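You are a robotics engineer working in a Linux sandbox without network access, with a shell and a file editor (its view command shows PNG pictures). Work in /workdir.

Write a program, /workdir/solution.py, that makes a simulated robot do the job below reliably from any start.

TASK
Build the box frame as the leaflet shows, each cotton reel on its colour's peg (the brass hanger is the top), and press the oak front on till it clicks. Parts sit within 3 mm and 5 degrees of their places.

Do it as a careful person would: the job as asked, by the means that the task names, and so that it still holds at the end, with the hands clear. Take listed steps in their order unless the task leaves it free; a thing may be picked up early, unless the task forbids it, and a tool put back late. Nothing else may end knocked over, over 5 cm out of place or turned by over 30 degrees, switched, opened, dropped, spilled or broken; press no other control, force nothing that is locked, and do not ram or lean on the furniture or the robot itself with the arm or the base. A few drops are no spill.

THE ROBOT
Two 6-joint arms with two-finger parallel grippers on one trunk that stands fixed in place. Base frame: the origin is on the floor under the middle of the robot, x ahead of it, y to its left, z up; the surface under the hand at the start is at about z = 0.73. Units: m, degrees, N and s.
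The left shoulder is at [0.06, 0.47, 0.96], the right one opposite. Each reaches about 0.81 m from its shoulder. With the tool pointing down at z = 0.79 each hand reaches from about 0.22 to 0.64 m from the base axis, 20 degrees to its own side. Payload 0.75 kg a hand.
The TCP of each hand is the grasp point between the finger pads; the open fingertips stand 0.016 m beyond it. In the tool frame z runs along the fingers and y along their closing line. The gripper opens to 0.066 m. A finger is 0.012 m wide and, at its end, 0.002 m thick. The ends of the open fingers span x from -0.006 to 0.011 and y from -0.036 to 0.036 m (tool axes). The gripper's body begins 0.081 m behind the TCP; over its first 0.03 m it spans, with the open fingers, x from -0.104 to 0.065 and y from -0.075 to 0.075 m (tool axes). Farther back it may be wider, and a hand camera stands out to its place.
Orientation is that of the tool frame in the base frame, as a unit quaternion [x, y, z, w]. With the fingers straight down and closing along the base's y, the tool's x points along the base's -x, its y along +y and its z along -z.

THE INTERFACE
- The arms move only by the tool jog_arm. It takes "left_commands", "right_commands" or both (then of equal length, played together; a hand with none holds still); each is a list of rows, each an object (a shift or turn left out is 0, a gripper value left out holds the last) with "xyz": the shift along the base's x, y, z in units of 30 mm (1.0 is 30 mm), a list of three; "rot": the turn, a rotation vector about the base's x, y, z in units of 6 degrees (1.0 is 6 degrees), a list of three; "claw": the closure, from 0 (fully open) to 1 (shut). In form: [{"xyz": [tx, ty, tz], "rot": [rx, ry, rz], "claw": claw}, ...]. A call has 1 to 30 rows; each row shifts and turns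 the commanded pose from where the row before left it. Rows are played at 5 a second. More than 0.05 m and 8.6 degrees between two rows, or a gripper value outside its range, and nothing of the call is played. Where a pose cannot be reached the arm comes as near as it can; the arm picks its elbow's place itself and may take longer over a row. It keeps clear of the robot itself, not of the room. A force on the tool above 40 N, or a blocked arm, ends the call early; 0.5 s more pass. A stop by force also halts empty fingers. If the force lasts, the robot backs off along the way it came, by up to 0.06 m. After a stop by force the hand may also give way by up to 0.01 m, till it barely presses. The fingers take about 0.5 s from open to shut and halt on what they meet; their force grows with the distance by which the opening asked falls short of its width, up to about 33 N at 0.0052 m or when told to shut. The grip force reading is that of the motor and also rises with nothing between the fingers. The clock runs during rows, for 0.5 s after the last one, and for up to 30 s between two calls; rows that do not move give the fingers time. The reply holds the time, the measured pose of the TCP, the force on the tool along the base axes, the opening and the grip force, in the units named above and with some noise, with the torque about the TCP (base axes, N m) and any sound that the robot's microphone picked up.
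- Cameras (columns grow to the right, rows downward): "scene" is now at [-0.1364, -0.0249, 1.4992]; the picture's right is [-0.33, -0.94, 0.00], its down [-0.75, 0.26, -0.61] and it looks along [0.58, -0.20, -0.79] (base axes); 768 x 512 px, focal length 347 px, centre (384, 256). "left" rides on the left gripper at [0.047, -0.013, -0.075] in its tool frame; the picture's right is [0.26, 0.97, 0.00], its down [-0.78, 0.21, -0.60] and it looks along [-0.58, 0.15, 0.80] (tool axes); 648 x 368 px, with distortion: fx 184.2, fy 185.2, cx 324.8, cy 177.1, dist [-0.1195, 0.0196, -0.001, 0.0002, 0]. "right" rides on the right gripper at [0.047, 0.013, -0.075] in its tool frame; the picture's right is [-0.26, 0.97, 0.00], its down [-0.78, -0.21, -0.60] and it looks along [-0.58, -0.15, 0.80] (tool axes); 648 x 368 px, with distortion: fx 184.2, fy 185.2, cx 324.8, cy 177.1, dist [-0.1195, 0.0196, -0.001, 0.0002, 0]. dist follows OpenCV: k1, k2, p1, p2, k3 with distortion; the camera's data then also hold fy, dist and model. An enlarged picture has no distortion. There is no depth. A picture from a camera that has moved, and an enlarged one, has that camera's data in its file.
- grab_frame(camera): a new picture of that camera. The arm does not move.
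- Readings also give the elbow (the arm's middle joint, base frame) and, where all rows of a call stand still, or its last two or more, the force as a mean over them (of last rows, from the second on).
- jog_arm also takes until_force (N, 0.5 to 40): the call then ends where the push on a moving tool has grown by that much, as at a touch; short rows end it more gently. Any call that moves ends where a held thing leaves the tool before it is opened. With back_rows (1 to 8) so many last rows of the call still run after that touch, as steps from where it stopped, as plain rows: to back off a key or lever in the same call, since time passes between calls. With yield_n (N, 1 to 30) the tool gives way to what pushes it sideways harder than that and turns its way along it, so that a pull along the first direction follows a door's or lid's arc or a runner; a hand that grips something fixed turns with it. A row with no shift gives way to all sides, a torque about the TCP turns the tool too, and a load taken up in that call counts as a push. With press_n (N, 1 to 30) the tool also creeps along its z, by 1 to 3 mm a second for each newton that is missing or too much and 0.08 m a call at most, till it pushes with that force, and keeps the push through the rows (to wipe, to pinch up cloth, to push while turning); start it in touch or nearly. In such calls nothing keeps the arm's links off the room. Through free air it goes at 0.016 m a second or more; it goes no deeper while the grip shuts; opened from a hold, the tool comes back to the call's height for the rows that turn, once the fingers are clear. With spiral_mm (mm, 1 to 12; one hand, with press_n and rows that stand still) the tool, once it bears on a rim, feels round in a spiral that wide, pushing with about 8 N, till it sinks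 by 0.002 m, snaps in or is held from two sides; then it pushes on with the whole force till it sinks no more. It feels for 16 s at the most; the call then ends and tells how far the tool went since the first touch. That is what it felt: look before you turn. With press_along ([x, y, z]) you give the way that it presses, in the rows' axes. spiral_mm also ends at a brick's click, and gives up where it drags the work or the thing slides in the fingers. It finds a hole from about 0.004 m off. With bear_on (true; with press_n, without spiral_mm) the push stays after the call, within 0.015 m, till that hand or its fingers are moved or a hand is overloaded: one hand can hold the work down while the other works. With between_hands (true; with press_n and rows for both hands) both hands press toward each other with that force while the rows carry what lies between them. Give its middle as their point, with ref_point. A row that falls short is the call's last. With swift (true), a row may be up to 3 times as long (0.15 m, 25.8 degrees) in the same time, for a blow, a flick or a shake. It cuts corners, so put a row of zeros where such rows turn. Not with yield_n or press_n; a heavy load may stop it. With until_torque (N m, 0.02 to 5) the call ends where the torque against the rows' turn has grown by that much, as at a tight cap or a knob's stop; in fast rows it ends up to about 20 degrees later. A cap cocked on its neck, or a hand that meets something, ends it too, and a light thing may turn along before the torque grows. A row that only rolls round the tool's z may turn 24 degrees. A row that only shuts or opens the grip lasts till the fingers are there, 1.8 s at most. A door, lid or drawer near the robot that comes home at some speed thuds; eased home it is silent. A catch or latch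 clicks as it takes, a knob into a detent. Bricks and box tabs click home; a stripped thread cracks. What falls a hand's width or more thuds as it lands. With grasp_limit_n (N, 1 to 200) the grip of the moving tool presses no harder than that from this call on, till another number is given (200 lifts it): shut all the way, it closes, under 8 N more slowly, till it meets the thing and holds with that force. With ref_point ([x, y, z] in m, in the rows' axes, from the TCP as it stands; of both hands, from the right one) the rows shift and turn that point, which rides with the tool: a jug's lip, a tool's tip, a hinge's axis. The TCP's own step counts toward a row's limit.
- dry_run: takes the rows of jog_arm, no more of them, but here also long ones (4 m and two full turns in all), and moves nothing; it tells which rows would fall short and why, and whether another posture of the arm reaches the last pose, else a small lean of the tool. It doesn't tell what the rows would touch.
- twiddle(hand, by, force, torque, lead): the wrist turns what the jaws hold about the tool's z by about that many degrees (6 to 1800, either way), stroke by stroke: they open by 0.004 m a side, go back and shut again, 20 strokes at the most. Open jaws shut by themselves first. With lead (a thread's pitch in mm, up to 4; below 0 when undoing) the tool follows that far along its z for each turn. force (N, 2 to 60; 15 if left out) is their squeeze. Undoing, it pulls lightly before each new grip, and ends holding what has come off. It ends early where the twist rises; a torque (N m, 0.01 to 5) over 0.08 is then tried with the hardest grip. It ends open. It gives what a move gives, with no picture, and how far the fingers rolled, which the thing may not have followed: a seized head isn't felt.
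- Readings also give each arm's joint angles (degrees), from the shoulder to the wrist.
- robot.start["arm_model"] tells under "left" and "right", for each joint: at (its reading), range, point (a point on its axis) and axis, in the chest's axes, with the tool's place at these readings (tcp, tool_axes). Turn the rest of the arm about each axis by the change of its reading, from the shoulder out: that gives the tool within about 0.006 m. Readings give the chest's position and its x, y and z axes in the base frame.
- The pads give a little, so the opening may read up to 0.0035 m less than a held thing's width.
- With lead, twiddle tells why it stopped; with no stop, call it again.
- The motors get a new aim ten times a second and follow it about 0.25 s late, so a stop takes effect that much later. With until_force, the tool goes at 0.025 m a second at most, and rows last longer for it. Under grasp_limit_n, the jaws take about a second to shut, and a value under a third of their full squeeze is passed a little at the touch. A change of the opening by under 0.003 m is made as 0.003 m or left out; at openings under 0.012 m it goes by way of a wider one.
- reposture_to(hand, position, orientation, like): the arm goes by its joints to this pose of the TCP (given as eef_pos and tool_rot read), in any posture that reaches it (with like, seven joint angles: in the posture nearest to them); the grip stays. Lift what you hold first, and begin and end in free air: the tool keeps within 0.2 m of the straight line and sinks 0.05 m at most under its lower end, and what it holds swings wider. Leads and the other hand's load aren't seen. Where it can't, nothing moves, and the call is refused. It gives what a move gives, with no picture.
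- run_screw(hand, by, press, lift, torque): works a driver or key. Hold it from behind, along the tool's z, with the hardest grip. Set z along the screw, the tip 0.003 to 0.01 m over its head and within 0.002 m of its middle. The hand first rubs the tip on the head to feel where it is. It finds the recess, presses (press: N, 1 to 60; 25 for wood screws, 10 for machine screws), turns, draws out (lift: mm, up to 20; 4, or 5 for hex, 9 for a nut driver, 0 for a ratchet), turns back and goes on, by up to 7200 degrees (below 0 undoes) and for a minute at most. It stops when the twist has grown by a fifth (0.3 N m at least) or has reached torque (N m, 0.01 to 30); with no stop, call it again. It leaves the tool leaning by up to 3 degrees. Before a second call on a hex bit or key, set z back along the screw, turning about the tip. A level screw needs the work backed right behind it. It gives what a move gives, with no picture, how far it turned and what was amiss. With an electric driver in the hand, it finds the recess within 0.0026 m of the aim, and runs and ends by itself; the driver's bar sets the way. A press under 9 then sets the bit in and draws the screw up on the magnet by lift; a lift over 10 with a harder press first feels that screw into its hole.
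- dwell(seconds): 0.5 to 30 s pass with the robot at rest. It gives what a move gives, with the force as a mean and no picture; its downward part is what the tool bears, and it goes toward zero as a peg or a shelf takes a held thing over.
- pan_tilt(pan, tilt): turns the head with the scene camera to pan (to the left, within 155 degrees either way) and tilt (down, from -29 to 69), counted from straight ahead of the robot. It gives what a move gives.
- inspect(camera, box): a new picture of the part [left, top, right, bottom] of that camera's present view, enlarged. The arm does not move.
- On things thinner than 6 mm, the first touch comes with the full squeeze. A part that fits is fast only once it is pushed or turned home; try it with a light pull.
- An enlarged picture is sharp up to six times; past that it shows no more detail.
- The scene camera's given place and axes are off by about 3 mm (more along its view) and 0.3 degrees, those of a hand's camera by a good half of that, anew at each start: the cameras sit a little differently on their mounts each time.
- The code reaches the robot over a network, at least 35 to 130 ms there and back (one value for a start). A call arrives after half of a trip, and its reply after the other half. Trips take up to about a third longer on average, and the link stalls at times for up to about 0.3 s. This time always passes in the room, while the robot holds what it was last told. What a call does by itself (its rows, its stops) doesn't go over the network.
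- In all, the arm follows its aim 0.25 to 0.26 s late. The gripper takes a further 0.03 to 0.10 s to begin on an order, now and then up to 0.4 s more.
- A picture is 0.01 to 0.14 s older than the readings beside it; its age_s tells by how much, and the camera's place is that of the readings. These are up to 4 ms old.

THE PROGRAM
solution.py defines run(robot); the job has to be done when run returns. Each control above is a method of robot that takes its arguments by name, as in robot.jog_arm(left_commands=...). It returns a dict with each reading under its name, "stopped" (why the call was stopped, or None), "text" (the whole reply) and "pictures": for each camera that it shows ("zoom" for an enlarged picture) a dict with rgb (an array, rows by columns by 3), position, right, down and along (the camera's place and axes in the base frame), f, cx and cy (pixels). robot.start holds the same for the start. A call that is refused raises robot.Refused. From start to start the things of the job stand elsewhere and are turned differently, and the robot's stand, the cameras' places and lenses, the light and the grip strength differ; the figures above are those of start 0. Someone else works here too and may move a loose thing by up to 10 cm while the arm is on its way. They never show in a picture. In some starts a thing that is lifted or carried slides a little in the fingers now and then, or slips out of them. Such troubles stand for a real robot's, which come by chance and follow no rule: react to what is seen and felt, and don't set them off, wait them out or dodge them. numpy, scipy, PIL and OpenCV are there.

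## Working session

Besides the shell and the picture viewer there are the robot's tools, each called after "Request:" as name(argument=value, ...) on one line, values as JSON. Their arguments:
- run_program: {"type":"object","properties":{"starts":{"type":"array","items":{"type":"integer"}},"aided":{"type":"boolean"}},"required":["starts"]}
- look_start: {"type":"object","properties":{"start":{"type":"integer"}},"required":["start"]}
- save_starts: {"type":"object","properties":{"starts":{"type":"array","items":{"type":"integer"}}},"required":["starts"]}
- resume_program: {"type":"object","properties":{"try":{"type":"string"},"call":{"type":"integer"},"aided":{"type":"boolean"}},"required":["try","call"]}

Start 0 reads:
t: 0.0
left_eef_pos: [0.3537, 0.0259, 1.0166]
left_tool_rot: [0.001, 1.0, 0.007, -0.004]
left_force: [-2.5, 3.2, -1.8]
left_moment: [-0.08, -0.03, 0.0]
left_gripper_width: 0.0661
left_grasp_force: 0.1
left_joint angles: [56.5, 41.9, 0.0, 33.9, 0.0, 105.1, 56.4]
left_elbow: [0.195, 0.2662, 1.1431]
right_eef_pos: [0.4611, -0.3407, 0.9784]
right_tool_rot: [0.0, 1.0, -0.003, -0.006]
right_force: [0.7, 0.2, -0.2]
right_moment: [-0.01, -0.01, -0.01]
right_gripper_width: 0.0661
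right_grasp_force: 0.1
right_joint angles: [17.9, 13.9, 0.0, 87.4, -0.1, 79.5, 17.9]
right_elbow: [0.183, -0.4298, 1.2371]
chest position: [0.0, 0.0001, 0.9599]
chest axes: [[1.0, -0.0002, 0.0], [0.0002, 1.0, 0.0], [0.0, 0.0, 1.0]]
head pan, tilt: [-19.4, 52.2]
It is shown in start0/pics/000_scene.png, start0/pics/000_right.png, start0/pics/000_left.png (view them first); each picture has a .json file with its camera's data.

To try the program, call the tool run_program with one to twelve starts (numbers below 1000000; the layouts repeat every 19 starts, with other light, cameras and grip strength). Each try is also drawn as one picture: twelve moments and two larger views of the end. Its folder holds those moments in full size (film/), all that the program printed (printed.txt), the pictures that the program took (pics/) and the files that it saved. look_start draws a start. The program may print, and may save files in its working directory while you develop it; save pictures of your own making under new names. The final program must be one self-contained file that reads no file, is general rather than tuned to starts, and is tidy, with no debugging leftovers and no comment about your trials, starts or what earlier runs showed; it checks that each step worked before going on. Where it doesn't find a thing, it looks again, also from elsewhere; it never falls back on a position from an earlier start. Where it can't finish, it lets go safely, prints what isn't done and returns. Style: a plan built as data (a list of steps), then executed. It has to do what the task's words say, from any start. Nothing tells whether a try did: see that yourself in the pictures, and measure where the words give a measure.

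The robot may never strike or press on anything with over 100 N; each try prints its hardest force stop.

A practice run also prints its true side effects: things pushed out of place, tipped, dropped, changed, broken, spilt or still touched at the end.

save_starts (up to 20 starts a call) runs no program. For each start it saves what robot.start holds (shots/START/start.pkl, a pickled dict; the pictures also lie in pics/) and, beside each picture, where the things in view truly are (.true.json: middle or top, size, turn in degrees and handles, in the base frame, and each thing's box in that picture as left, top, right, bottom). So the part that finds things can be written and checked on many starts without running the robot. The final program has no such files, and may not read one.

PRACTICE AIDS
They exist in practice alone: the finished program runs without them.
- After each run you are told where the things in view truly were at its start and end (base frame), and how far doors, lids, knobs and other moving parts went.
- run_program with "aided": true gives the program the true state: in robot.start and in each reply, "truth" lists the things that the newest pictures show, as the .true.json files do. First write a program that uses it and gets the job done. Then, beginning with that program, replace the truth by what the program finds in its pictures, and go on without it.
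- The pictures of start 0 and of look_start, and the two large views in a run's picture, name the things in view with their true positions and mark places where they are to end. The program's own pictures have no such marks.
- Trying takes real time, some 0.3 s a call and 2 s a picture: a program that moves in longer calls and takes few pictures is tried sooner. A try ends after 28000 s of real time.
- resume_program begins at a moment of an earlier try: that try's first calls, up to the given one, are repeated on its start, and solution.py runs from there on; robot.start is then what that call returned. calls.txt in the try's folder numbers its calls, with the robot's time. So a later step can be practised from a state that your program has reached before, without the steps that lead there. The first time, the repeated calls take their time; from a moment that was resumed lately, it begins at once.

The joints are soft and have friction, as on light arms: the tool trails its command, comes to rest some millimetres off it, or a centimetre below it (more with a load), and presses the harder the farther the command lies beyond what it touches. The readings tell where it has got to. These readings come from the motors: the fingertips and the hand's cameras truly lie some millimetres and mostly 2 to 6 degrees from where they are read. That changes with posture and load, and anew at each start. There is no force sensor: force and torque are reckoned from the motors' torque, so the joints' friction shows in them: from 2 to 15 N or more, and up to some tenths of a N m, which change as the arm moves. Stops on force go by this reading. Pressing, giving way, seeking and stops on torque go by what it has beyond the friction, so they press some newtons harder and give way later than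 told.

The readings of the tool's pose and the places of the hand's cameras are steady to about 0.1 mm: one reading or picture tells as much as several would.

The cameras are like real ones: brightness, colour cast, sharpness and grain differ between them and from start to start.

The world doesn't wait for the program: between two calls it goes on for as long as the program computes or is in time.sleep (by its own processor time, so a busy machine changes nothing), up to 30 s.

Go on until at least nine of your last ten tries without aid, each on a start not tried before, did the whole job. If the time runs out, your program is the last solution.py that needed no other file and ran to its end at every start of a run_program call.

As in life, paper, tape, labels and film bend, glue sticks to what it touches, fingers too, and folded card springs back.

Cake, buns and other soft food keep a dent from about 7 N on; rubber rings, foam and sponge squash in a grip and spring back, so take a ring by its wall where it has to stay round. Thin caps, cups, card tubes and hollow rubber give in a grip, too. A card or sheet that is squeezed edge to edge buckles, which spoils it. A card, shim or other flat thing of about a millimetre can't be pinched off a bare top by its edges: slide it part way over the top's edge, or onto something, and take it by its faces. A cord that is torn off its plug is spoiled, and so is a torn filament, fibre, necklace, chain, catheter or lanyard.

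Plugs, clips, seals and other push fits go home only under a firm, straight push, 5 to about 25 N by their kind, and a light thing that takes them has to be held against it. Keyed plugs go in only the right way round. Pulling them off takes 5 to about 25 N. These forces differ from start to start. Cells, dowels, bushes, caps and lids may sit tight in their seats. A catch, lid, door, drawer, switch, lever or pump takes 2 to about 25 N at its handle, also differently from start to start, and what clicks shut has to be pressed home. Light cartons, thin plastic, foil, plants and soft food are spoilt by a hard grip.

```bash
cd /workdir; ls -laR . | head -50; cat start0/pics/*.json; nproc; free -g; python3 -V
```

```text
.:
total 16
drwxr-xr-x  4 agent agent 4096 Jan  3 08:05 .
drwxr-xr-x 22 root  root  4096 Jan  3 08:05 ..
drwxr-xr-x  2 agent agent 4096 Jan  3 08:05 pics
drwxr-xr-x  3 agent agent 4096 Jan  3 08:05 start0

./pics:
total 8
drwxr-xr-x 2 agent agent 4096 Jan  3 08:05 .
drwxr-xr-x 4 agent agent 4096 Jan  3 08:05 ..

./start0:
total 12
drwxr-xr-x 3 agent agent 4096 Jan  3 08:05 .
drwxr-xr-x 4 agent agent 4096 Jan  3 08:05 ..
drwxr-xr-x 2 agent agent 4096 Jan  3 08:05 pics

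./start0/pics:
total 1236
drwxr-xr-x 2 agent agent   4096 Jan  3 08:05 .
drwxr-xr-x 3 agent agent   4096 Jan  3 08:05 ..
-rw-r--r-- 1 agent agent    274 Jan  1  1970 000_left.json
-rw-r--r-- 1 agent agent 364211 Jan  1  1970 000_left.png
-rw-r--r-- 1 agent agent    277 Jan  1  1970 000_right.json
-rw-r--r-- 1 agent agent 356928 Jan  1  1970 000_right.png
-rw-r--r-- 1 agent agent    201 Jan  1  1970 000_scene.json
-rw-r--r-- 1 agent agent 516769 Jan  1  1970 000_scene.png
{"position": [0.3076, 0.0124, 1.0939], "right": [-0.255, 0.9668, 0.0154], "down": [0.7804, 0.1963, 0.5937], "along": [0.571, 0.1633, -0.8046], "f": 184.2, "cx": 324.8, "cy": 177.1, "fy": 185.2, "dist": [-0.1195, 0.0196, -0.001, 0.0002, 0], "model": "radial", "age_s": 0.105}{"position": [0.4148, -0.3281, 1.0539], "right": [0.2553, 0.9668, -0.0083], "down": [0.782, -0.2014, 0.5899], "along": [0.5686, -0.157, -0.8075], "f": 184.2, "cx": 324.8, "cy": 177.1, "fy": 185.2, "dist": [-0.1195, 0.0196, -0.001, 0.0002, 0], "model": "radial", "age_s": 0.091}{"position": [-0.1364, -0.0249, 1.4992], "right": [-0.3325, -0.9431, 0.0], "down": [-0.7453, 0.2628, -0.6128], "along": [0.5779, -0.2038, -0.7903], "f": 346.9, "cx": 384.0, "cy": 256.0, "age_s": 0.094}2
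               total        used        free      shared  buff/cache   available
Mem:               3           0           3           0           0           3
Swap:              0           0           0
Python 3.13.15
```

View /workdir/start0/pics/000_scene.png

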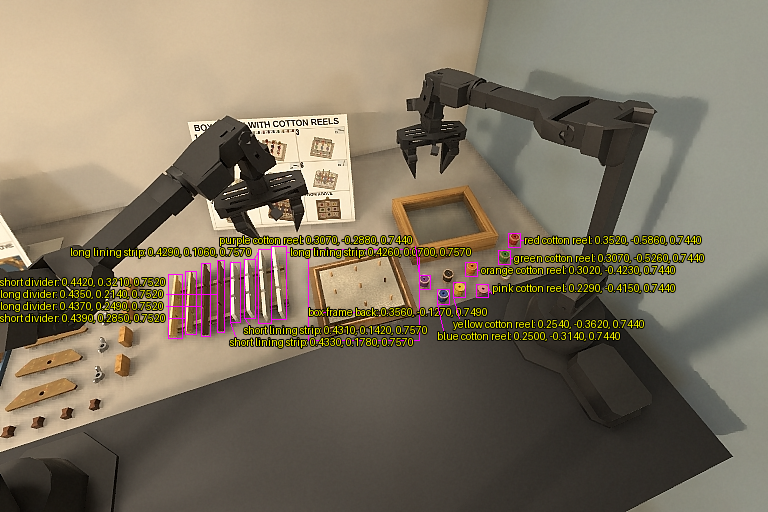

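View /workdir/start0/pics/000_right.png

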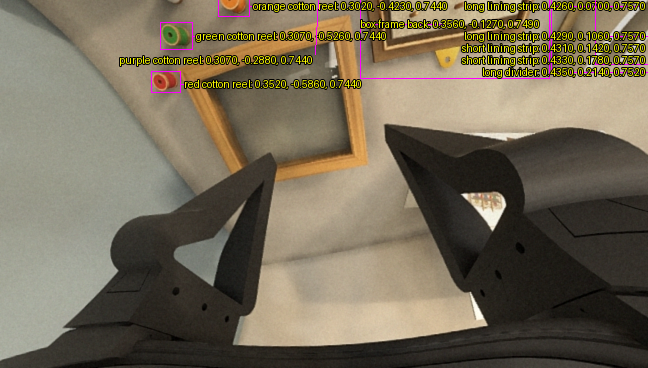

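View /workdir/start0/pics/000_left.png

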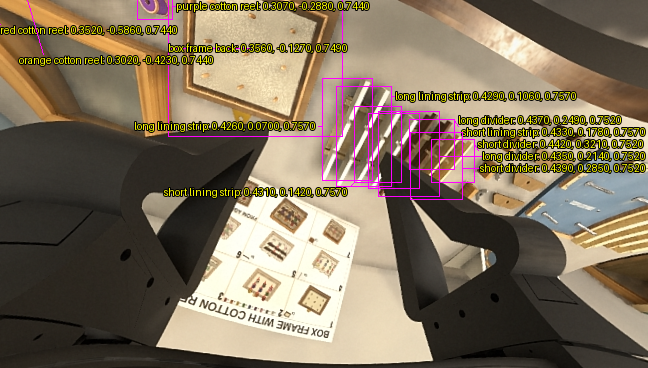

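Request:
save_starts(starts=[0,1,2,3,4,5,6,7,8,9,10,11,12,13,14,15,16,17,18,19])

```text
shots/0: start.pkl, pics/000_scene.true.json, pics/000_right.true.json, pics/000_left.true.json
shots/1: start.pkl, pics/000_scene.true.json, pics/000_right.true.json, pics/000_left.true.json
shots/2: start.pkl, pics/000_scene.true.json, pics/000_right.true.json, pics/000_left.true.json
shots/3: start.pkl, pics/000_scene.true.json, pics/000_right.true.json, pics/000_left.true.json
shots/4: start.pkl, pics/000_scene.true.json, pics/000_right.true.json, pics/000_left.true.json
shots/5: start.pkl, pics/000_scene.true.json, pics/000_right.true.json, pics/000_left.true.json
shots/6: start.pkl, pics/000_scene.true.json, pics/000_right.true.json, pics/000_left.true.json
shots/7: start.pkl, pics/000_scene.true.json, pics/000_right.true.json, pics/000_left.true.json
shots/8: start.pkl, pics/000_scene.true.json, pics/000_right.true.json, pics/000_left.true.json
shots/9: start.pkl, pics/000_scene.true.json, pics/000_right.true.json, pics/000_left.true.json
shots/10: start.pkl, pics/000_scene.true.json, pics/000_right.true.json, pics/000_left.true.json
shots/11: start.pkl, pics/000_scene.true.json, pics/000_right.true.json, pics/000_left.true.json
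shots/12: start.pkl, pics/000_scene.true.json, pics/000_right.true.json, pics/000_left.true.json
shots/13: start.pkl, pics/000_scene.true.json, pics/000_right.true.json, pics/000_left.true.json
shots/14: start.pkl, pics/000_scene.true.json, pics/000_right.true.json, pics/000_left.true.json
shots/15: start.pkl, pics/000_scene.true.json, pics/000_right.true.json, pics/000_left.true.json
shots/16: start.pkl, pics/000_scene.true.json, pics/000_right.true.json, pics/000_left.true.json
shots/17: start.pkl, pics/000_scene.true.json, pics/000_right.true.json, pics/000_left.true.json
shots/18: start.pkl, pics/000_scene.true.json, pics/000_right.true.json, pics/000_left.true.json
shots/19: start.pkl, pics/000_scene.true.json, pics/000_right.true.json, pics/000_left.true.json
```

Request:
look_start(start=1)

```text
t: 0.0
left_eef_pos: [0.2829, 0.0651, 1.064]
left_tool_rot: [0.001, 1.0, 0.006, -0.004]
left_force: [0.4, 0.1, -0.7]
left_moment: [-0.01, 0.01, 0.05]
left_gripper_width: 0.066
left_grasp_force: 0.0
left_joint angles: [61.2, 22.3, 0.0, 58.3, 0.0, 100.2, 61.0]
left_elbow: [0.142, 0.3219, 1.215]
right_eef_pos: [0.4517, -0.2957, 0.975]
right_tool_rot: [-0.001, 1.0, -0.003, -0.005]
right_force: [-0.5, -0.1, -0.1]
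right_moment: [-0.06, -0.01, -0.01]
right_gripper_width: 0.066
right_grasp_force: 0.0
right_joint angles: [24.0, 15.4, 0.0, 85.9, -0.1, 79.4, 23.8]
right_elbow: [0.185, -0.4141, 1.233]
chest position: [-0.0, -0.0001, 0.96]
chest axes: [[1.0, -0.0002, 0.0], [0.0002, 1.0, 0.0], [0.0, 0.0, 1.0]]
head pan, tilt: [1.8, 59.0]
pictures: runs/002_start1/pics/000_scene.png, runs/002_start1/pics/000_right.png, runs/002_start1/pics/000_left.png
```

```bash
cd /workdir; ls -R shots/0 runs; python3 -c "
import json,pickle
for c in ['scene','left','right']:
    d=json.load(open(f'shots/0/pics/000_{c}.true.json'))
    print(c,type(d))
    if isinstance(d,dict):
        for k,v in d.items():
            if isinstance(v,list):
                print(k)
                for e in v: print('   ',e)
            else: print(k,v)
    else:
        for e in d: print(e)
s=pickle.load(open('shots/0/start.pkl','rb'))
for k,v in s.items():
    if k!='pictures': print(k,v)
print({k:{a:(b if a!='rgb' else b.shape) for a,b in v.items()} for k,v in s['pictures'].items()})
"; pip list 2>/dev/null
```

```text
runs:
002_start1

runs/002_start1:
pics

runs/002_start1/pics:
000_left.json
000_left.png
000_right.json
000_right.png
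000_scene.json
000_scene.png

shots/0:
pics
start.pkl

shots/0/pics:
000_left.json
000_left.png
000_left.true.json
000_right.json
000_right.png
000_right.true.json
000_scene.json
000_scene.png
000_scene.true.json
scene <class 'dict'>
time_s 0.0
things
    {'name': 'box frame back', 'centre': [0.356, -0.127, 0.749], 'size': [0.244, 0.243, 0.038], 'yaw': -94.0, 'tilt': 0, 'foot_top_z': [0.73, 0.768], 'box': [308, 249, 419, 340]}
    {'name': 'long lining strip', 'centre': [0.426, 0.07, 0.757], 'size': [0.206, 0.008, 0.042], 'yaw': -3.0, 'tilt': 0, 'foot_top_z': [0.736, 0.778], 'box': [271, 246, 286, 319]}
    {'name': 'long lining strip', 'centre': [0.429, 0.106, 0.757], 'size': [0.206, 0.008, 0.042], 'yaw': -3.0, 'tilt': 0, 'foot_top_z': [0.736, 0.778], 'box': [258, 249, 271, 323]}
    {'name': 'short lining strip', 'centre': [0.431, 0.142, 0.757], 'size': [0.159, 0.008, 0.042], 'yaw': -3.0, 'tilt': 0, 'foot_top_z': [0.736, 0.778], 'box': [244, 259, 255, 318]}
    {'name': 'short lining strip', 'centre': [0.433, 0.178, 0.757], 'size': [0.159, 0.008, 0.042], 'yaw': -3.0, 'tilt': 0, 'foot_top_z': [0.736, 0.778], 'box': [230, 262, 240, 322]}
    {'name': 'long divider', 'centre': [0.435, 0.214, 0.752], 'size': [0.206, 0.005, 0.032], 'yaw': -3.0, 'tilt': 0, 'foot_top_z': [0.736, 0.768], 'box': [217, 260, 224, 332]}
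    {'name': 'long divider', 'centre': [0.437, 0.249, 0.752], 'size': [0.206, 0.005, 0.032], 'yaw': -3.0, 'tilt': 0, 'foot_top_z': [0.736, 0.768], 'box': [201, 263, 210, 336]}
    {'name': 'short divider', 'centre': [0.439, 0.285, 0.752], 'size': [0.176, 0.005, 0.032], 'yaw': -3.0, 'tilt': 0, 'foot_top_z': [0.736, 0.768], 'box': [185, 271, 196, 334]}
    {'name': 'short divider', 'centre': [0.442, 0.321, 0.752], 'size': [0.176, 0.005, 0.032], 'yaw': -3.0, 'tilt': 0, 'foot_top_z': [0.736, 0.768], 'box': [168, 274, 182, 338]}
    {'name': 'red cotton reel', 'centre': [0.352, -0.586, 0.744], 'size': [0.026, 0.026, 0.028], 'yaw': -100.0, 'tilt': 0, 'foot_top_z': [0.73, 0.758], 'box': [508, 233, 520, 247]}
    {'name': 'orange cotton reel', 'centre': [0.302, -0.423, 0.744], 'size': [0.026, 0.026, 0.028], 'yaw': -105.0, 'tilt': 0, 'foot_top_z': [0.73, 0.758], 'box': [465, 262, 477, 276]}
    {'name': 'yellow cotton reel', 'centre': [0.254, -0.362, 0.744], 'size': [0.026, 0.026, 0.028], 'yaw': -87.0, 'tilt': 0, 'foot_top_z': [0.73, 0.758], 'box': [453, 282, 465, 297]}
    {'name': 'green cotton reel', 'centre': [0.307, -0.526, 0.744], 'size': [0.026, 0.026, 0.028], 'yaw': -154.0, 'tilt': 0, 'foot_top_z': [0.73, 0.758], 'box': [498, 250, 510, 264]}
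    {'name': 'blue cotton reel', 'centre': [0.25, -0.314, 0.744], 'size': [0.026, 0.026, 0.028], 'yaw': -90.0, 'tilt': 0, 'foot_top_z': [0.73, 0.758], 'box': [437, 289, 449, 304]}
    {'name': 'purple cotton reel', 'centre': [0.307, -0.288, 0.744], 'size': [0.026, 0.026, 0.028], 'yaw': -14.0, 'tilt': 0, 'foot_top_z': [0.73, 0.758], 'box': [419, 275, 430, 289]}
    {'name': 'pink cotton reel', 'centre': [0.229, -0.415, 0.744], 'size': [0.026, 0.026, 0.028], 'yaw': -89.0, 'tilt': 0, 'foot_top_z': [0.73, 0.758], 'box': [476, 284, 488, 297]}
left <class 'dict'>
time_s 0.0
things
    {'name': 'box frame back', 'centre': [0.356, -0.127, 0.749], 'size': [0.244, 0.243, 0.038], 'yaw': -94.0, 'tilt': 0, 'foot_top_z': [0.73, 0.768], 'box': [168, -36, 342, 136]}
    {'name': 'long lining strip', 'centre': [0.426, 0.07, 0.757], 'size': [0.206, 0.008, 0.042], 'yaw': -3.0, 'tilt': 0, 'foot_top_z': [0.736, 0.778], 'box': [322, 78, 372, 180]}
    {'name': 'long lining strip', 'centre': [0.429, 0.106, 0.757], 'size': [0.206, 0.008, 0.042], 'yaw': -3.0, 'tilt': 0, 'foot_top_z': [0.736, 0.778], 'box': [336, 86, 391, 186]}
    {'name': 'short lining strip', 'centre': [0.431, 0.142, 0.757], 'size': [0.159, 0.008, 0.042], 'yaw': -3.0, 'tilt': 0, 'foot_top_z': [0.736, 0.778], 'box': [354, 106, 401, 182]}
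    {'name': 'short lining strip', 'centre': [0.433, 0.178, 0.757], 'size': [0.159, 0.008, 0.042], 'yaw': -3.0, 'tilt': 0, 'foot_top_z': [0.736, 0.778], 'box': [368, 113, 419, 188]}
    {'name': 'long divider', 'centre': [0.435, 0.214, 0.752], 'size': [0.206, 0.005, 0.032], 'yaw': -3.0, 'tilt': 0, 'foot_top_z': [0.736, 0.768], 'box': [378, 111, 439, 196]}
    {'name': 'long divider', 'centre': [0.437, 0.249, 0.752], 'size': [0.206, 0.005, 0.032], 'yaw': -3.0, 'tilt': 0, 'foot_top_z': [0.736, 0.768], 'box': [409, 119, 454, 169]}
    {'name': 'short divider', 'centre': [0.439, 0.285, 0.752], 'size': [0.176, 0.005, 0.032], 'yaw': -3.0, 'tilt': 0, 'foot_top_z': [0.736, 0.768], 'box': [410, 132, 462, 199]}
    {'name': 'short divider', 'centre': [0.442, 0.321, 0.752], 'size': [0.176, 0.005, 0.032], 'yaw': -3.0, 'tilt': 0, 'foot_top_z': [0.736, 0.768], 'box': [431, 139, 474, 182]}
    {'name': 'red cotton reel', 'centre': [0.352, -0.586, 0.744], 'size': [0.026, 0.026, 0.028], 'yaw': -100.0, 'tilt': 0, 'foot_top_z': [0.73, 0.758], 'box': [-187, -120, -155, -98]}
    {'name': 'orange cotton reel', 'centre': [0.302, -0.423, 0.744], 'size': [0.026, 0.026, 0.028], 'yaw': -105.0, 'tilt': 0, 'foot_top_z': [0.73, 0.758], 'box': [19, -51, 68, -28]}
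    {'name': 'yellow cotton reel', 'centre': [0.254, -0.362, 0.744], 'size': [0.026, 0.026, 0.028], 'yaw': -87.0, 'tilt': 0, 'foot_top_z': [0.73, 0.758]}
    {'name': 'green cotton reel', 'centre': [0.307, -0.526, 0.744], 'size': [0.026, 0.026, 0.028], 'yaw': -154.0, 'tilt': 0, 'foot_top_z': [0.73, 0.758]}
    {'name': 'blue cotton reel', 'centre': [0.25, -0.314, 0.744], 'size': [0.026, 0.026, 0.028], 'yaw': -90.0, 'tilt': 0, 'foot_top_z': [0.73, 0.758]}
    {'name': 'purple cotton reel', 'centre': [0.307, -0.288, 0.744], 'size': [0.026, 0.026, 0.028], 'yaw': -14.0, 'tilt': 0, 'foot_top_z': [0.73, 0.758], 'box': [137, -12, 172, 19]}
    {'name': 'pink cotton reel', 'centre': [0.229, -0.415, 0.744], 'size': [0.026, 0.026, 0.028], 'yaw': -89.0, 'tilt': 0, 'foot_top_z': [0.73, 0.758]}
right <class 'dict'>
time_s 0.0
things
    {'name': 'box frame back', 'centre': [0.356, -0.127, 0.749], 'size': [0.244, 0.243, 0.038], 'yaw': -94.0, 'tilt': 0, 'foot_top_z': [0.73, 0.768], 'box': [360, -35, 549, 78]}
    {'name': 'long lining strip', 'centre': [0.426, 0.07, 0.757], 'size': [0.206, 0.008, 0.042], 'yaw': -3.0, 'tilt': 0, 'foot_top_z': [0.736, 0.778], 'box': [551, -83, 732, 72]}
    {'name': 'long lining strip', 'centre': [0.429, 0.106, 0.757], 'size': [0.206, 0.008, 0.042], 'yaw': -3.0, 'tilt': 0, 'foot_top_z': [0.736, 0.778], 'box': [595, -116, 825, 64]}
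    {'name': 'short lining strip', 'centre': [0.431, 0.142, 0.757], 'size': [0.159, 0.008, 0.042], 'yaw': -3.0, 'tilt': 0, 'foot_top_z': [0.736, 0.778], 'box': [660, -121, 838, 27]}
    {'name': 'short lining strip', 'centre': [0.433, 0.178, 0.757], 'size': [0.159, 0.008, 0.042], 'yaw': -3.0, 'tilt': 0, 'foot_top_z': [0.736, 0.778], 'box': [731, -93, 822, 2]}
    {'name': 'long divider', 'centre': [0.435, 0.214, 0.752], 'size': [0.206, 0.005, 0.032], 'yaw': -3.0, 'tilt': 0, 'foot_top_z': [0.736, 0.768], 'box': [705, -12, 780, 25]}
    {'name': 'long divider', 'centre': [0.437, 0.249, 0.752], 'size': [0.206, 0.005, 0.032], 'yaw': -3.0, 'tilt': 0, 'foot_top_z': [0.736, 0.768]}
    {'name': 'short divider', 'centre': [0.439, 0.285, 0.752], 'size': [0.176, 0.005, 0.032], 'yaw': -3.0, 'tilt': 0, 'foot_top_z': [0.736, 0.768]}
    {'name': 'short divider', 'centre': [0.442, 0.321, 0.752], 'size': [0.176, 0.005, 0.032], 'yaw': -3.0, 'tilt': 0, 'foot_top_z': [0.736, 0.768]}
    {'name': 'red cotton reel', 'centre': [0.352, -0.586, 0.744], 'size': [0.026, 0.026, 0.028], 'yaw': -100.0, 'tilt': 0, 'foot_top_z': [0.73, 0.758], 'box': [151, 71, 180, 92]}
    {'name': 'orange cotton reel', 'centre': [0.302, -0.423, 0.744], 'size': [0.026, 0.026, 0.028], 'yaw': -105.0, 'tilt': 0, 'foot_top_z': [0.73, 0.758], 'box': [218, -17, 249, 16]}
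    {'name': 'yellow cotton reel', 'centre': [0.254, -0.362, 0.744], 'size': [0.026, 0.026, 0.028], 'yaw': -87.0, 'tilt': 0, 'foot_top_z': [0.73, 0.758]}
    {'name': 'green cotton reel', 'centre': [0.307, -0.526, 0.744], 'size': [0.026, 0.026, 0.028], 'yaw': -154.0, 'tilt': 0, 'foot_top_z': [0.73, 0.758], 'box': [160, 22, 192, 49]}
    {'name': 'blue cotton reel', 'centre': [0.25, -0.314, 0.744], 'size': [0.026, 0.026, 0.028], 'yaw': -90.0, 'tilt': 0, 'foot_top_z': [0.73, 0.758]}
    {'name': 'purple cotton reel', 'centre': [0.307, -0.288, 0.744], 'size': [0.026, 0.026, 0.028], 'yaw': -14.0, 'tilt': 0, 'foot_top_z': [0.73, 0.758], 'box': [319, -36, 340, -19]}
    {'name': 'pink cotton reel', 'centre': [0.229, -0.415, 0.744], 'size': [0.026, 0.026, 0.028], 'yaw': -89.0, 'tilt': 0, 'foot_top_z': [0.73, 0.758]}
stopped None
text t: 0.0
left_eef_pos: [0.3537, 0.0259, 1.0166]
left_tool_rot: [0.001, 1.0, 0.007, -0.004]
left_force: [-2.5, 3.2, -1.8]
left_moment: [-0.08, -0.03, 0.0]
left_gripper_width: 0.0661
left_grasp_force: 0.1
left_joint angles: [56.5, 41.9, 0.0, 33.9, 0.0, 105.1, 56.4]
left_elbow: [0.195, 0.2662, 1.1431]
right_eef_pos: [0.4611, -0.3407, 0.9784]
right_tool_rot: [0.0, 1.0, -0.003, -0.006]
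right_force: [0.7, 0.2, -0.2]
right_moment: [-0.01, -0.01, -0.01]
right_gripper_width: 0.0661
right_grasp_force: 0.1
right_joint angles: [17.9, 13.9, 0.0, 87.4, -0.1, 79.5, 17.9]
right_elbow: [0.183, -0.4298, 1.2371]
chest position: [0.0, 0.0001, 0.9599]
chest axes: [[1.0, -0.0002, 0.0], [0.0002, 1.0, 0.0], [0.0, 0.0, 1.0]]
head pan, tilt: [-19.4, 52.2]
t 0.0
left_eef_pos [0.3537, 0.0259, 1.0166]
left_tool_rot [0.001, 1.0, 0.007, -0.004]
left_force [-2.5, 3.2, -1.8]
left_moment [-0.08, -0.03, 0.0]
left_gripper_width 0.0661
left_grasp_force 0.1
left_joint angles [56.5, 41.9, 0.0, 33.9, 0.0, 105.1, 56.4]
left_elbow [0.195, 0.2662, 1.1431]
right_eef_pos [0.4611, -0.3407, 0.9784]
right_tool_rot [0.0, 1.0, -0.003, -0.006]
right_force [0.7, 0.2, -0.2]
right_moment [-0.01, -0.01, -0.01]
right_gripper_width 0.0661
right_grasp_force 0.1
right_joint angles [17.9, 13.9, 0.0, 87.4, -0.1, 79.5, 17.9]
right_elbow [0.183, -0.4298, 1.2371]
chest position [0.0, 0.0001, 0.9599]
chest axes [[1.0, -0.0002, 0.0], [0.0002, 1.0, 0.0], [0.0, 0.0, 1.0]]
head pan, tilt [-19.4, 52.2]
arm_model {'left': {'at': [56.53, 41.93, 0.0, 33.95, -0.01, 105.12, 56.4], 'range': [[-175.0, 175.0], [-104.0, 70.0], [0.0, 0.0], [2.0, 178.0], [-175.0, 175.0], [-105.0, 126.0], [-175.0, 175.0]], 'point': [[0.06, 0.47, -0.0481], [0.06, 0.47, 0.0], [0.06, 0.47, 0.0], [0.195, 0.2658, 0.1834], [0.302, 0.104, 0.2322], [0.3554, 0.0231, 0.2565], [0.3544, 0.0246, 0.1518]], 'axis': [[0.0, 0.0, -1.0], [0.8342, 0.5515, 0.0], [0.0, 0.0, 0.0], [0.8342, 0.5515, 0.0], [-0.5348, 0.809, -0.2439], [0.8342, 0.5515, 0.0001], [0.0096, -0.0148, 0.9998]], 'slides': [False, False, False, False, False, False, False], 'tcp': [0.3536, 0.026, 0.0568], 'tool_axes': [[-1.0, 0.0014, 0.0088], [0.0016, 0.9999, 0.0147], [-0.0088, 0.0148, -0.9999]]},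 'right': {'at': [17.93, 13.9, 0.0, 87.41, -0.08, 79.45, 17.87], 'range': [[-175.0, 175.0], [-104.0, 70.0], [0.0, 0.0], [2.0, 178.0], [-175.0, 175.0], [-105.0, 126.0], [-175.0, 175.0]], 'point': [[0.06, -0.47, -0.048], [0.06, -0.47, 0.0], [0.06, -0.47, 0.0], [0.1836, -0.43, 0.2769], [0.3702, -0.3697, 0.2377], [0.4635, -0.3395, 0.218], [0.4622, -0.3401, 0.1133]], 'axis': [[0.0, 0.0, 1.0], [-0.3078, 0.9515, 0.0], [0.0, 0.0, 0.0], [-0.3078, 0.9515, 0.0], [0.933, 0.3018, -0.1962], [-0.3081, 0.9514, -0.0014], [-0.0123, -0.0055, -0.9999]], 'slides': [False, False, False, False, False, False, False], 'tcp': [0.4611, -0.3406, 0.0183], 'tool_axes': [[-0.9999, -0.0004, 0.0115], [-0.0005, 1.0, -0.0055], [-0.0115, -0.0055, -0.9999]]}}
{'scene': {'position': array([-0.1364, -0.0249,  1.4992]), 'right': array([-0.3325, -0.9431,  0.    ]), 'down': array([-0.7453,  0.2628, -0.6128]), 'along': array([ 0.5779, -0.2038, -0.7903]), 'f': 346.9, 'cx': 384.0, 'cy': 256.0, 'age_s': 0.094, 'rgb': (512, 768, 3)}, 'right': {'position': array([ 0.4148, -0.3281,  1.0539]), 'right': array([ 0.2553,  0.9668, -0.0083]), 'down': array([ 0.782 , -0.2014,  0.5899]), 'along': array([ 0.5686, -0.157 , -0.8075]), 'f': 184.2, 'cx': 324.8, 'cy': 177.1, 'fy': 185.2, 'dist': array([-0.1195,  0.0196, -0.001 ,  0.0002,  0.    ]), 'model': 'radial', 'age_s': 0.091, 'rgb': (368, 648, 3)}, 'left': {'position': array([0.3076, 0.0124, 1.0939]), 'right': array([-0.255 ,  0.9668,  0.0154]), 'down': array([0.7804, 0.1963, 0.5937]), 'along': array([ 0.571 ,  0.1633, -0.8046]), 'f': 184.2, 'cx': 324.8, 'cy': 177.1, 'fy': 185.2, 'dist': array([-0.1195,  0.0196, -0.001 ,  0.0002,  0.    ]), 'model': 'radial', 'age_s': 0.105, 'rgb': (368, 648, 3)}}
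```

View /workdir/runs/002_start1/pics/000_scene.png

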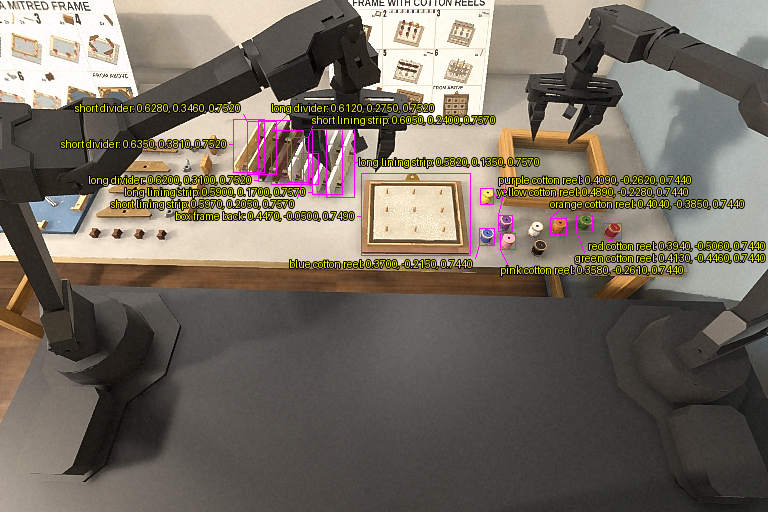

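```bash
cd /workdir; python3 -c "
import json,pickle,numpy as np
from PIL import Image
ims=[]
for i in range(20):
    d=json.load(open(f'shots/{i}/pics/000_scene.true.json'))['things']
    s=pickle.load(open(f'shots/{i}/start.pkl','rb'))
    print(i,len(d),s['head pan, tilt'],s['left_eef_pos'],s['right_eef_pos'],s['pictures']['scene']['position'],s['pictures']['scene']['f'],s['pictures']['left']['f'], s['chest position'])
    for t in d:
        if 'reel' not in t['name']:print('     ',t['name'],t['centre'],t['size'],t['yaw'])
    print('    ',[(t['name'].split()[0],t['centre'][:2]) for t in d if 'reel' in t['name']])
    ims.append(s['pictures']['scene']['rgb'])
for k in range(0,20,4):
    Image.fromarray(np.vstack([np.hstack(ims[k:k+2]),np.hstack(ims[k+2:k+4])])).save(f'/tmp/m{k//4}.png')
" | awk 'NR<=22 || !/lining|divider/ || (NR%11==3) || (NR%11==10)'
```

```text
0 16 [-19.4, 52.2] [0.3537, 0.0259, 1.0166] [0.4611, -0.3407, 0.9784] [-0.1364 -0.0249  1.4992] 346.9 184.2 [0.0, 0.0001, 0.9599]
      box frame back [0.356, -0.127, 0.749] [0.244, 0.243, 0.038] -94.0
      long lining strip [0.426, 0.07, 0.757] [0.206, 0.008, 0.042] -3.0
      long lining strip [0.429, 0.106, 0.757] [0.206, 0.008, 0.042] -3.0
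      short lining strip [0.431, 0.142, 0.757] [0.159, 0.008, 0.042] -3.0
      short lining strip [0.433, 0.178, 0.757] [0.159, 0.008, 0.042] -3.0
      long divider [0.435, 0.214, 0.752] [0.206, 0.005, 0.032] -3.0
      long divider [0.437, 0.249, 0.752] [0.206, 0.005, 0.032] -3.0
      short divider [0.439, 0.285, 0.752] [0.176, 0.005, 0.032] -3.0
      short divider [0.442, 0.321, 0.752] [0.176, 0.005, 0.032] -3.0
     [('red', [0.352, -0.586]), ('orange', [0.302, -0.423]), ('yellow', [0.254, -0.362]), ('green', [0.307, -0.526]), ('blue', [0.25, -0.314]), ('purple', [0.307, -0.288]), ('pink', [0.229, -0.415])]
1 16 [1.8, 59.0] [0.2829, 0.0651, 1.064] [0.4517, -0.2957, 0.975] [-0.1393  0.0022  1.4907] 392.6 184.2 [-0.0, -0.0001, 0.96]
      box frame back [0.447, -0.05, 0.749] [0.244, 0.243, 0.038] -89.0
      long lining strip [0.582, 0.135, 0.757] [0.206, 0.008, 0.042] -12.0
      long lining strip [0.59, 0.17, 0.757] [0.206, 0.008, 0.042] -12.0
      short lining strip [0.597, 0.205, 0.757] [0.159, 0.008, 0.042] -12.0
      short lining strip [0.605, 0.24, 0.757] [0.159, 0.008, 0.042] -12.0
      long divider [0.612, 0.275, 0.752] [0.206, 0.005, 0.032] -12.0
      long divider [0.62, 0.31, 0.752] [0.206, 0.005, 0.032] -12.0
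      short divider [0.628, 0.346, 0.752] [0.176, 0.005, 0.032] -12.0
      short divider [0.635, 0.381, 0.752] [0.176, 0.005, 0.032] -12.0
     [('red', [0.394, -0.506]), ('orange', [0.404, -0.385]), ('yellow', [0.489, -0.228]), ('green', [0.413, -0.446]), ('blue', [0.37, -0.215]), ('purple', [0.409, -0.262]), ('pink', [0.358, -0.261])]
2 16 [2.4, 45.9] [0.3419, 0.0941, 1.0372] [0.3697, -0.1941, 0.9772] [-0.1265  0.0034  1.5078] 298.0 184.2 [0.0, 0.0001, 0.9599]
      box frame back [0.46, -0.077, 0.749] [0.244, 0.243, 0.038] 92.0
      long lining strip [0.497, 0.111, 0.757] [0.206, 0.008, 0.042] -5.0
      short divider [0.517, 0.363, 0.752] [0.176, 0.005, 0.032] -5.0
     [('red', [0.417, -0.517]), ('orange', [0.409, -0.364]), ('yellow', [0.349, -0.304]), ('green', [0.357, -0.471]), ('blue', [0.347, -0.256]), ('purple', [0.41, -0.26]), ('pink', [0.419, -0.418])]
3 16 [1.1, 40.3] [0.3231, 0.1445, 1.03] [0.3177, -0.1568, 1.0269] [-0.1222  0.0016  1.5159] 314.5 184.2 [-0.0001, 0.0, 0.96]
      box frame back [0.524, -0.053, 0.749] [0.244, 0.243, 0.038] -90.0
      long lining strip [0.497, 0.144, 0.757] [0.206, 0.008, 0.042] 20.0
      short divider [0.412, 0.381, 0.752] [0.176, 0.005, 0.032] 20.0
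     [('red', [0.337, -0.506]), ('orange', [0.408, -0.385]), ('yellow', [0.331, -0.307]), ('green', [0.401, -0.435]), ('blue', [0.358, -0.161]), ('purple', [0.401, -0.281]), ('pink', [0.364, -0.368])]
4 16 [-2.3, 58.3] [0.3449, 0.0814, 0.9885] [0.3255, -0.1391, 1.0085] [-0.1385 -0.0028  1.4916] 346.2 184.2 [0.0, -0.0001, 0.96]
      box frame back [0.464, -0.082, 0.749] [0.244, 0.243, 0.038] -88.0
      long lining strip [0.49, 0.14, 0.757] [0.206, 0.008, 0.042] -20.0
      short divider [0.577, 0.377, 0.752] [0.176, 0.005, 0.032] -20.0
     [('red', [0.429, -0.488]), ('orange', [0.434, -0.378]), ('yellow', [0.364, -0.288]), ('green', [0.407, -0.423]), ('blue', [0.349, -0.242]), ('purple', [0.424, -0.245]), ('pink', [0.35, -0.368])]
5 16 [-4.8, 45.2] [0.3339, 0.1188, 0.9988] [0.3129, -0.1671, 1.0622] [-0.1261 -0.0068  1.5088] 354.8 184.2 [-0.0001, -0.0002, 0.9599]
      box frame back [0.435, -0.069, 0.749] [0.244, 0.243, 0.038] -87.0
      long lining strip [0.443, 0.125, 0.757] [0.206, 0.008, 0.042] 15.0
      short divider [0.378, 0.369, 0.752] [0.176, 0.005, 0.032] 15.0
     [('red', [0.304, -0.527]), ('orange', [0.322, -0.39]), ('yellow', [0.263, -0.313]), ('green', [0.239, -0.472]), ('blue', [0.249, -0.228]), ('purple', [0.322, -0.272]), ('pink', [0.255, -0.358])]
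6 16 [-6.7, 43.1] [0.3349, 0.1159, 0.9943] [0.3185, -0.1553, 1.062] [-0.1248 -0.0097  1.5118] 336.9 184.2 [0.0001, -0.0003, 0.9599]
      box frame back [0.446, -0.063, 0.749] [0.244, 0.243, 0.038] -86.0
      long lining strip [0.431, 0.11, 0.757] [0.206, 0.008, 0.042] 6.0
      short divider [0.407, 0.361, 0.752] [0.176, 0.005, 0.032] 6.0
     [('red', [0.297, -0.5]), ('orange', [0.349, -0.389]), ('yellow', [0.303, -0.309]), ('green', [0.349, -0.457]), ('blue', [0.298, -0.26]), ('purple', [0.361, -0.238]), ('pink', [0.285, -0.365])]
7 16 [-10.6, 46.0] [0.3498, 0.0567, 1.017] [0.325, -0.2633, 1.053] [-0.1278 -0.0148  1.5076] 355.2 184.2 [-0.0, -0.0, 0.9601]
      box frame back [0.386, -0.116, 0.749] [0.244, 0.243, 0.038] -79.0
      long lining strip [0.374, 0.069, 0.757] [0.206, 0.008, 0.042] -10.0
      short divider [0.418, 0.317, 0.752] [0.176, 0.005, 0.032] -10.0
     [('red', [0.262, -0.564]), ('orange', [0.311, -0.44]), ('yellow', [0.256, -0.333]), ('green', [0.299, -0.494]), ('blue', [0.251, -0.289]), ('purple', [0.304, -0.304]), ('pink', [0.265, -0.41])]
8 16 [-1.3, 48.1] [0.3423, 0.0908, 1.0213] [0.4065, -0.2965, 1.0424] [-0.1283 -0.0018  1.5048] 390.9 184.2 [-0.0, 0.0003, 0.9601]
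      box frame back [0.492, -0.109, 0.749] [0.244, 0.243, 0.038] -173.0
      long lining strip [0.429, 0.105, 0.757] [0.206, 0.008, 0.042] 16.0
      short divider [0.359, 0.347, 0.752] [0.176, 0.005, 0.032] 16.0
     [('red', [0.354, -0.549]), ('orange', [0.358, -0.424]), ('yellow', [0.28, -0.35]), ('green', [0.288, -0.518]), ('blue', [0.299, -0.231]), ('purple', [0.341, -0.285]), ('pink', [0.304, -0.398])]
9 16 [3.4, 50.6] [0.3436, 0.0845, 0.976] [0.3817, -0.1708, 0.9667] [-0.1307  0.0045  1.5013] 366.1 184.2 [-0.0003, 0.0001, 0.96]
      box frame back [0.493, -0.065, 0.749] [0.244, 0.243, 0.038] -179.0
      long lining strip [0.518, 0.118, 0.757] [0.206, 0.008, 0.042] -19.0
      short divider [0.601, 0.356, 0.752] [0.176, 0.005, 0.032] -19.0
     [('red', [0.357, -0.473]), ('orange', [0.402, -0.371]), ('yellow', [0.34, -0.294]), ('green', [0.413, -0.443]), ('blue', [0.348, -0.236]), ('purple', [0.401, -0.258]), ('pink', [0.339, -0.344])]
10 16 [-11.7, 52.2] [0.3372, 0.1065, 0.9963] [0.3692, -0.1962, 0.9979] [-0.1336 -0.0152  1.4993] 393.8 184.2 [0.0001, 0.0, 0.96]
      box frame back [0.417, -0.067, 0.749] [0.244, 0.243, 0.038] -89.0
      long lining strip [0.399, 0.125, 0.757] [0.206, 0.008, 0.042] 3.0
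      short divider [0.387, 0.376, 0.752] [0.176, 0.005, 0.032] 3.0
     [('red', [0.297, -0.506]), ('orange', [0.382, -0.371]), ('yellow', [0.312, -0.307]), ('green', [0.344, -0.482]), ('blue', [0.288, -0.24]), ('purple', [0.369, -0.255]), ('pink', [0.29, -0.356])]
11 16 [4.5, 52.4] [0.3383, 0.1049, 1.0047] [0.3773, -0.1799, 1.0025] [-0.1325  0.0059  1.4989] 330.9 184.2 [0.0001, -0.0, 0.9602]
      box frame back [0.445, -0.069, 0.749] [0.244, 0.243, 0.038] -180.0
      long lining strip [0.452, 0.101, 0.757] [0.206, 0.008, 0.042] 9.0
      short divider [0.413, 0.35, 0.752] [0.176, 0.005, 0.032] 9.0
     [('red', [0.352, -0.468]), ('orange', [0.411, -0.386]), ('yellow', [0.342, -0.288]), ('green', [0.413, -0.466]), ('blue', [0.344, -0.243]), ('purple', [0.398, -0.259]), ('pink', [0.337, -0.347])]
12 16 [3.2, 42.5] [0.3426, 0.0876, 1.0315] [0.3089, -0.1735, 1.0549] [-0.1239  0.0047  1.5126] 294.9 184.2 [-0.0001, -0.0001, 0.9602]
      box frame back [0.482, -0.075, 0.749] [0.244, 0.243, 0.038] -172.0
      long lining strip [0.514, 0.12, 0.757] [0.206, 0.008, 0.042] -10.0
      short divider [0.557, 0.368, 0.752] [0.176, 0.005, 0.032] -10.0
     [('red', [0.334, -0.512]), ('orange', [0.398, -0.39]), ('yellow', [0.337, -0.296]), ('green', [0.379, -0.474]), ('blue', [0.363, -0.242]), ('purple', [0.416, -0.249]), ('pink', [0.342, -0.352])]
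13 16 [-23.2, 64.3] [0.349, 0.0597, 1.0218] [0.3816, -0.327, 0.9682] [-0.1505 -0.0242  1.4847] 324.2 184.2 [0.0002, -0.0, 0.96]
      box frame back [0.437, -0.135, 0.749] [0.244, 0.243, 0.038] -93.0
      long lining strip [0.395, 0.043, 0.757] [0.206, 0.008, 0.042] 9.0
      short divider [0.355, 0.292, 0.752] [0.176, 0.005, 0.032] 9.0
     [('red', [0.248, -0.522]), ('orange', [0.306, -0.43]), ('yellow', [0.243, -0.334]), ('green', [0.322, -0.501]), ('blue', [0.255, -0.242]), ('purple', [0.293, -0.303]), ('pink', [0.246, -0.387])]
14 16 [-5.6, 44.4] [0.3352, 0.1138, 1.0278] [0.3537, -0.2235, 1.0611] [-0.1256 -0.008   1.5099] 287.7 184.2 [0.0001, 0.0, 0.96]
      box frame back [0.45, -0.078, 0.749] [0.244, 0.243, 0.038] 96.0
      long lining strip [0.376, 0.141, 0.757] [0.206, 0.008, 0.042] -21.0
      short divider [0.468, 0.376, 0.752] [0.176, 0.005, 0.032] -21.0
     [('red', [0.333, -0.531]), ('orange', [0.32, -0.371]), ('yellow', [0.261, -0.284]), ('green', [0.246, -0.472]), ('blue', [0.281, -0.203]), ('purple', [0.313, -0.265]), ('pink', [0.237, -0.337])]
15 16 [2.4, 61.5] [0.3426, 0.0907, 1.039] [0.4062, -0.243, 1.0331] [-0.1421  0.0027  1.4878] 286.1 184.2 [0.0001, -0.0001, 0.96]
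      box frame back [0.445, -0.079, 0.749] [0.244, 0.243, 0.038] -94.0
      long lining strip [0.327, 0.118, 0.757] [0.206, 0.008, 0.042] -6.0
      short divider [0.352, 0.369, 0.752] [0.176, 0.005, 0.032] -6.0
     [('red', [0.256, -0.462]), ('orange', [0.311, -0.377]), ('yellow', [0.241, -0.287]), ('green', [0.301, -0.42]), ('blue', [0.242, -0.172]), ('purple', [0.294, -0.253]), ('pink', [0.262, -0.367])]
16 16 [-1.8, 61.1] [0.338, 0.1056, 1.047] [0.309, -0.1734, 1.061] [-0.1417 -0.002   1.4883] 374.3 184.2 [0.0001, -0.0001, 0.9602]
      box frame back [0.423, -0.081, 0.749] [0.244, 0.243, 0.038] -81.0
      long lining strip [0.446, 0.12, 0.757] [0.206, 0.008, 0.042] -19.0
      short divider [0.529, 0.358, 0.752] [0.176, 0.005, 0.032] -19.0
     [('red', [0.245, -0.49]), ('orange', [0.333, -0.393]), ('yellow', [0.249, -0.31]), ('green', [0.299, -0.45]), ('blue', [0.249, -0.18]), ('purple', [0.34, -0.274]), ('pink', [0.25, -0.36])]
17 16 [-22.5, 48.0] [0.289, -0.0032, 0.943] [0.3529, -0.3828, 1.0298] [-0.1342 -0.0301  1.5049] 386.5 184.2 [-0.0001, -0.0, 0.9599]
      box frame back [0.475, -0.182, 0.749] [0.244, 0.243, 0.038] -97.0
      long lining strip [0.486, -0.002, 0.757] [0.206, 0.008, 0.042] -3.0
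      short divider [0.5, 0.249, 0.752] [0.176, 0.005, 0.032] -3.0
     [('red', [0.312, -0.561]), ('orange', [0.366, -0.479]), ('yellow', [0.306, -0.374]), ('green', [0.363, -0.548]), ('blue', [0.288, -0.209]), ('purple', [0.307, -0.313]), ('pink', [0.282, -0.431])]
18 16 [0.5, 59.6] [0.2757, 0.0915, 1.072] [0.3731, -0.2516, 1.0468] [-1.398e-01  6.000e-04  1.490e+00] 293.1 184.2 [0.0, 0.0002, 0.9599]
      box frame back [0.372, -0.072, 0.749] [0.244, 0.243, 0.038] -179.0
      long lining strip [0.469, 0.139, 0.757] [0.206, 0.008, 0.042] 6.0
      short divider [0.444, 0.39, 0.752] [0.176, 0.005, 0.032] 6.0
     [('red', [0.4, -0.554]), ('orange', [0.31, -0.381]), ('yellow', [0.256, -0.288]), ('green', [0.34, -0.495]), ('blue', [0.251, -0.242]), ('purple', [0.318, -0.249]), ('pink', [0.25, -0.345])]
19 16 [-12.7, 47.6] [0.2883, 0.0365, 1.0354] [0.4616, -0.3688, 1.0094] [-0.1298 -0.0174  1.5053] 396.5 184.2 [-0.0, 0.0, 0.9603]
      box frame back [0.356, -0.127, 0.749] [0.244, 0.243, 0.038] -94.0
      long lining strip [0.426, 0.07, 0.757] [0.206, 0.008, 0.042] -3.0
      short divider [0.442, 0.321, 0.752] [0.176, 0.005, 0.032] -3.0
     [('red', [0.352, -0.586]), ('orange', [0.302, -0.423]), ('yellow', [0.254, -0.362]), ('green', [0.307, -0.526]), ('blue', [0.25, -0.314]), ('purple', [0.307, -0.288]), ('pink', [0.229, -0.415])]
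```

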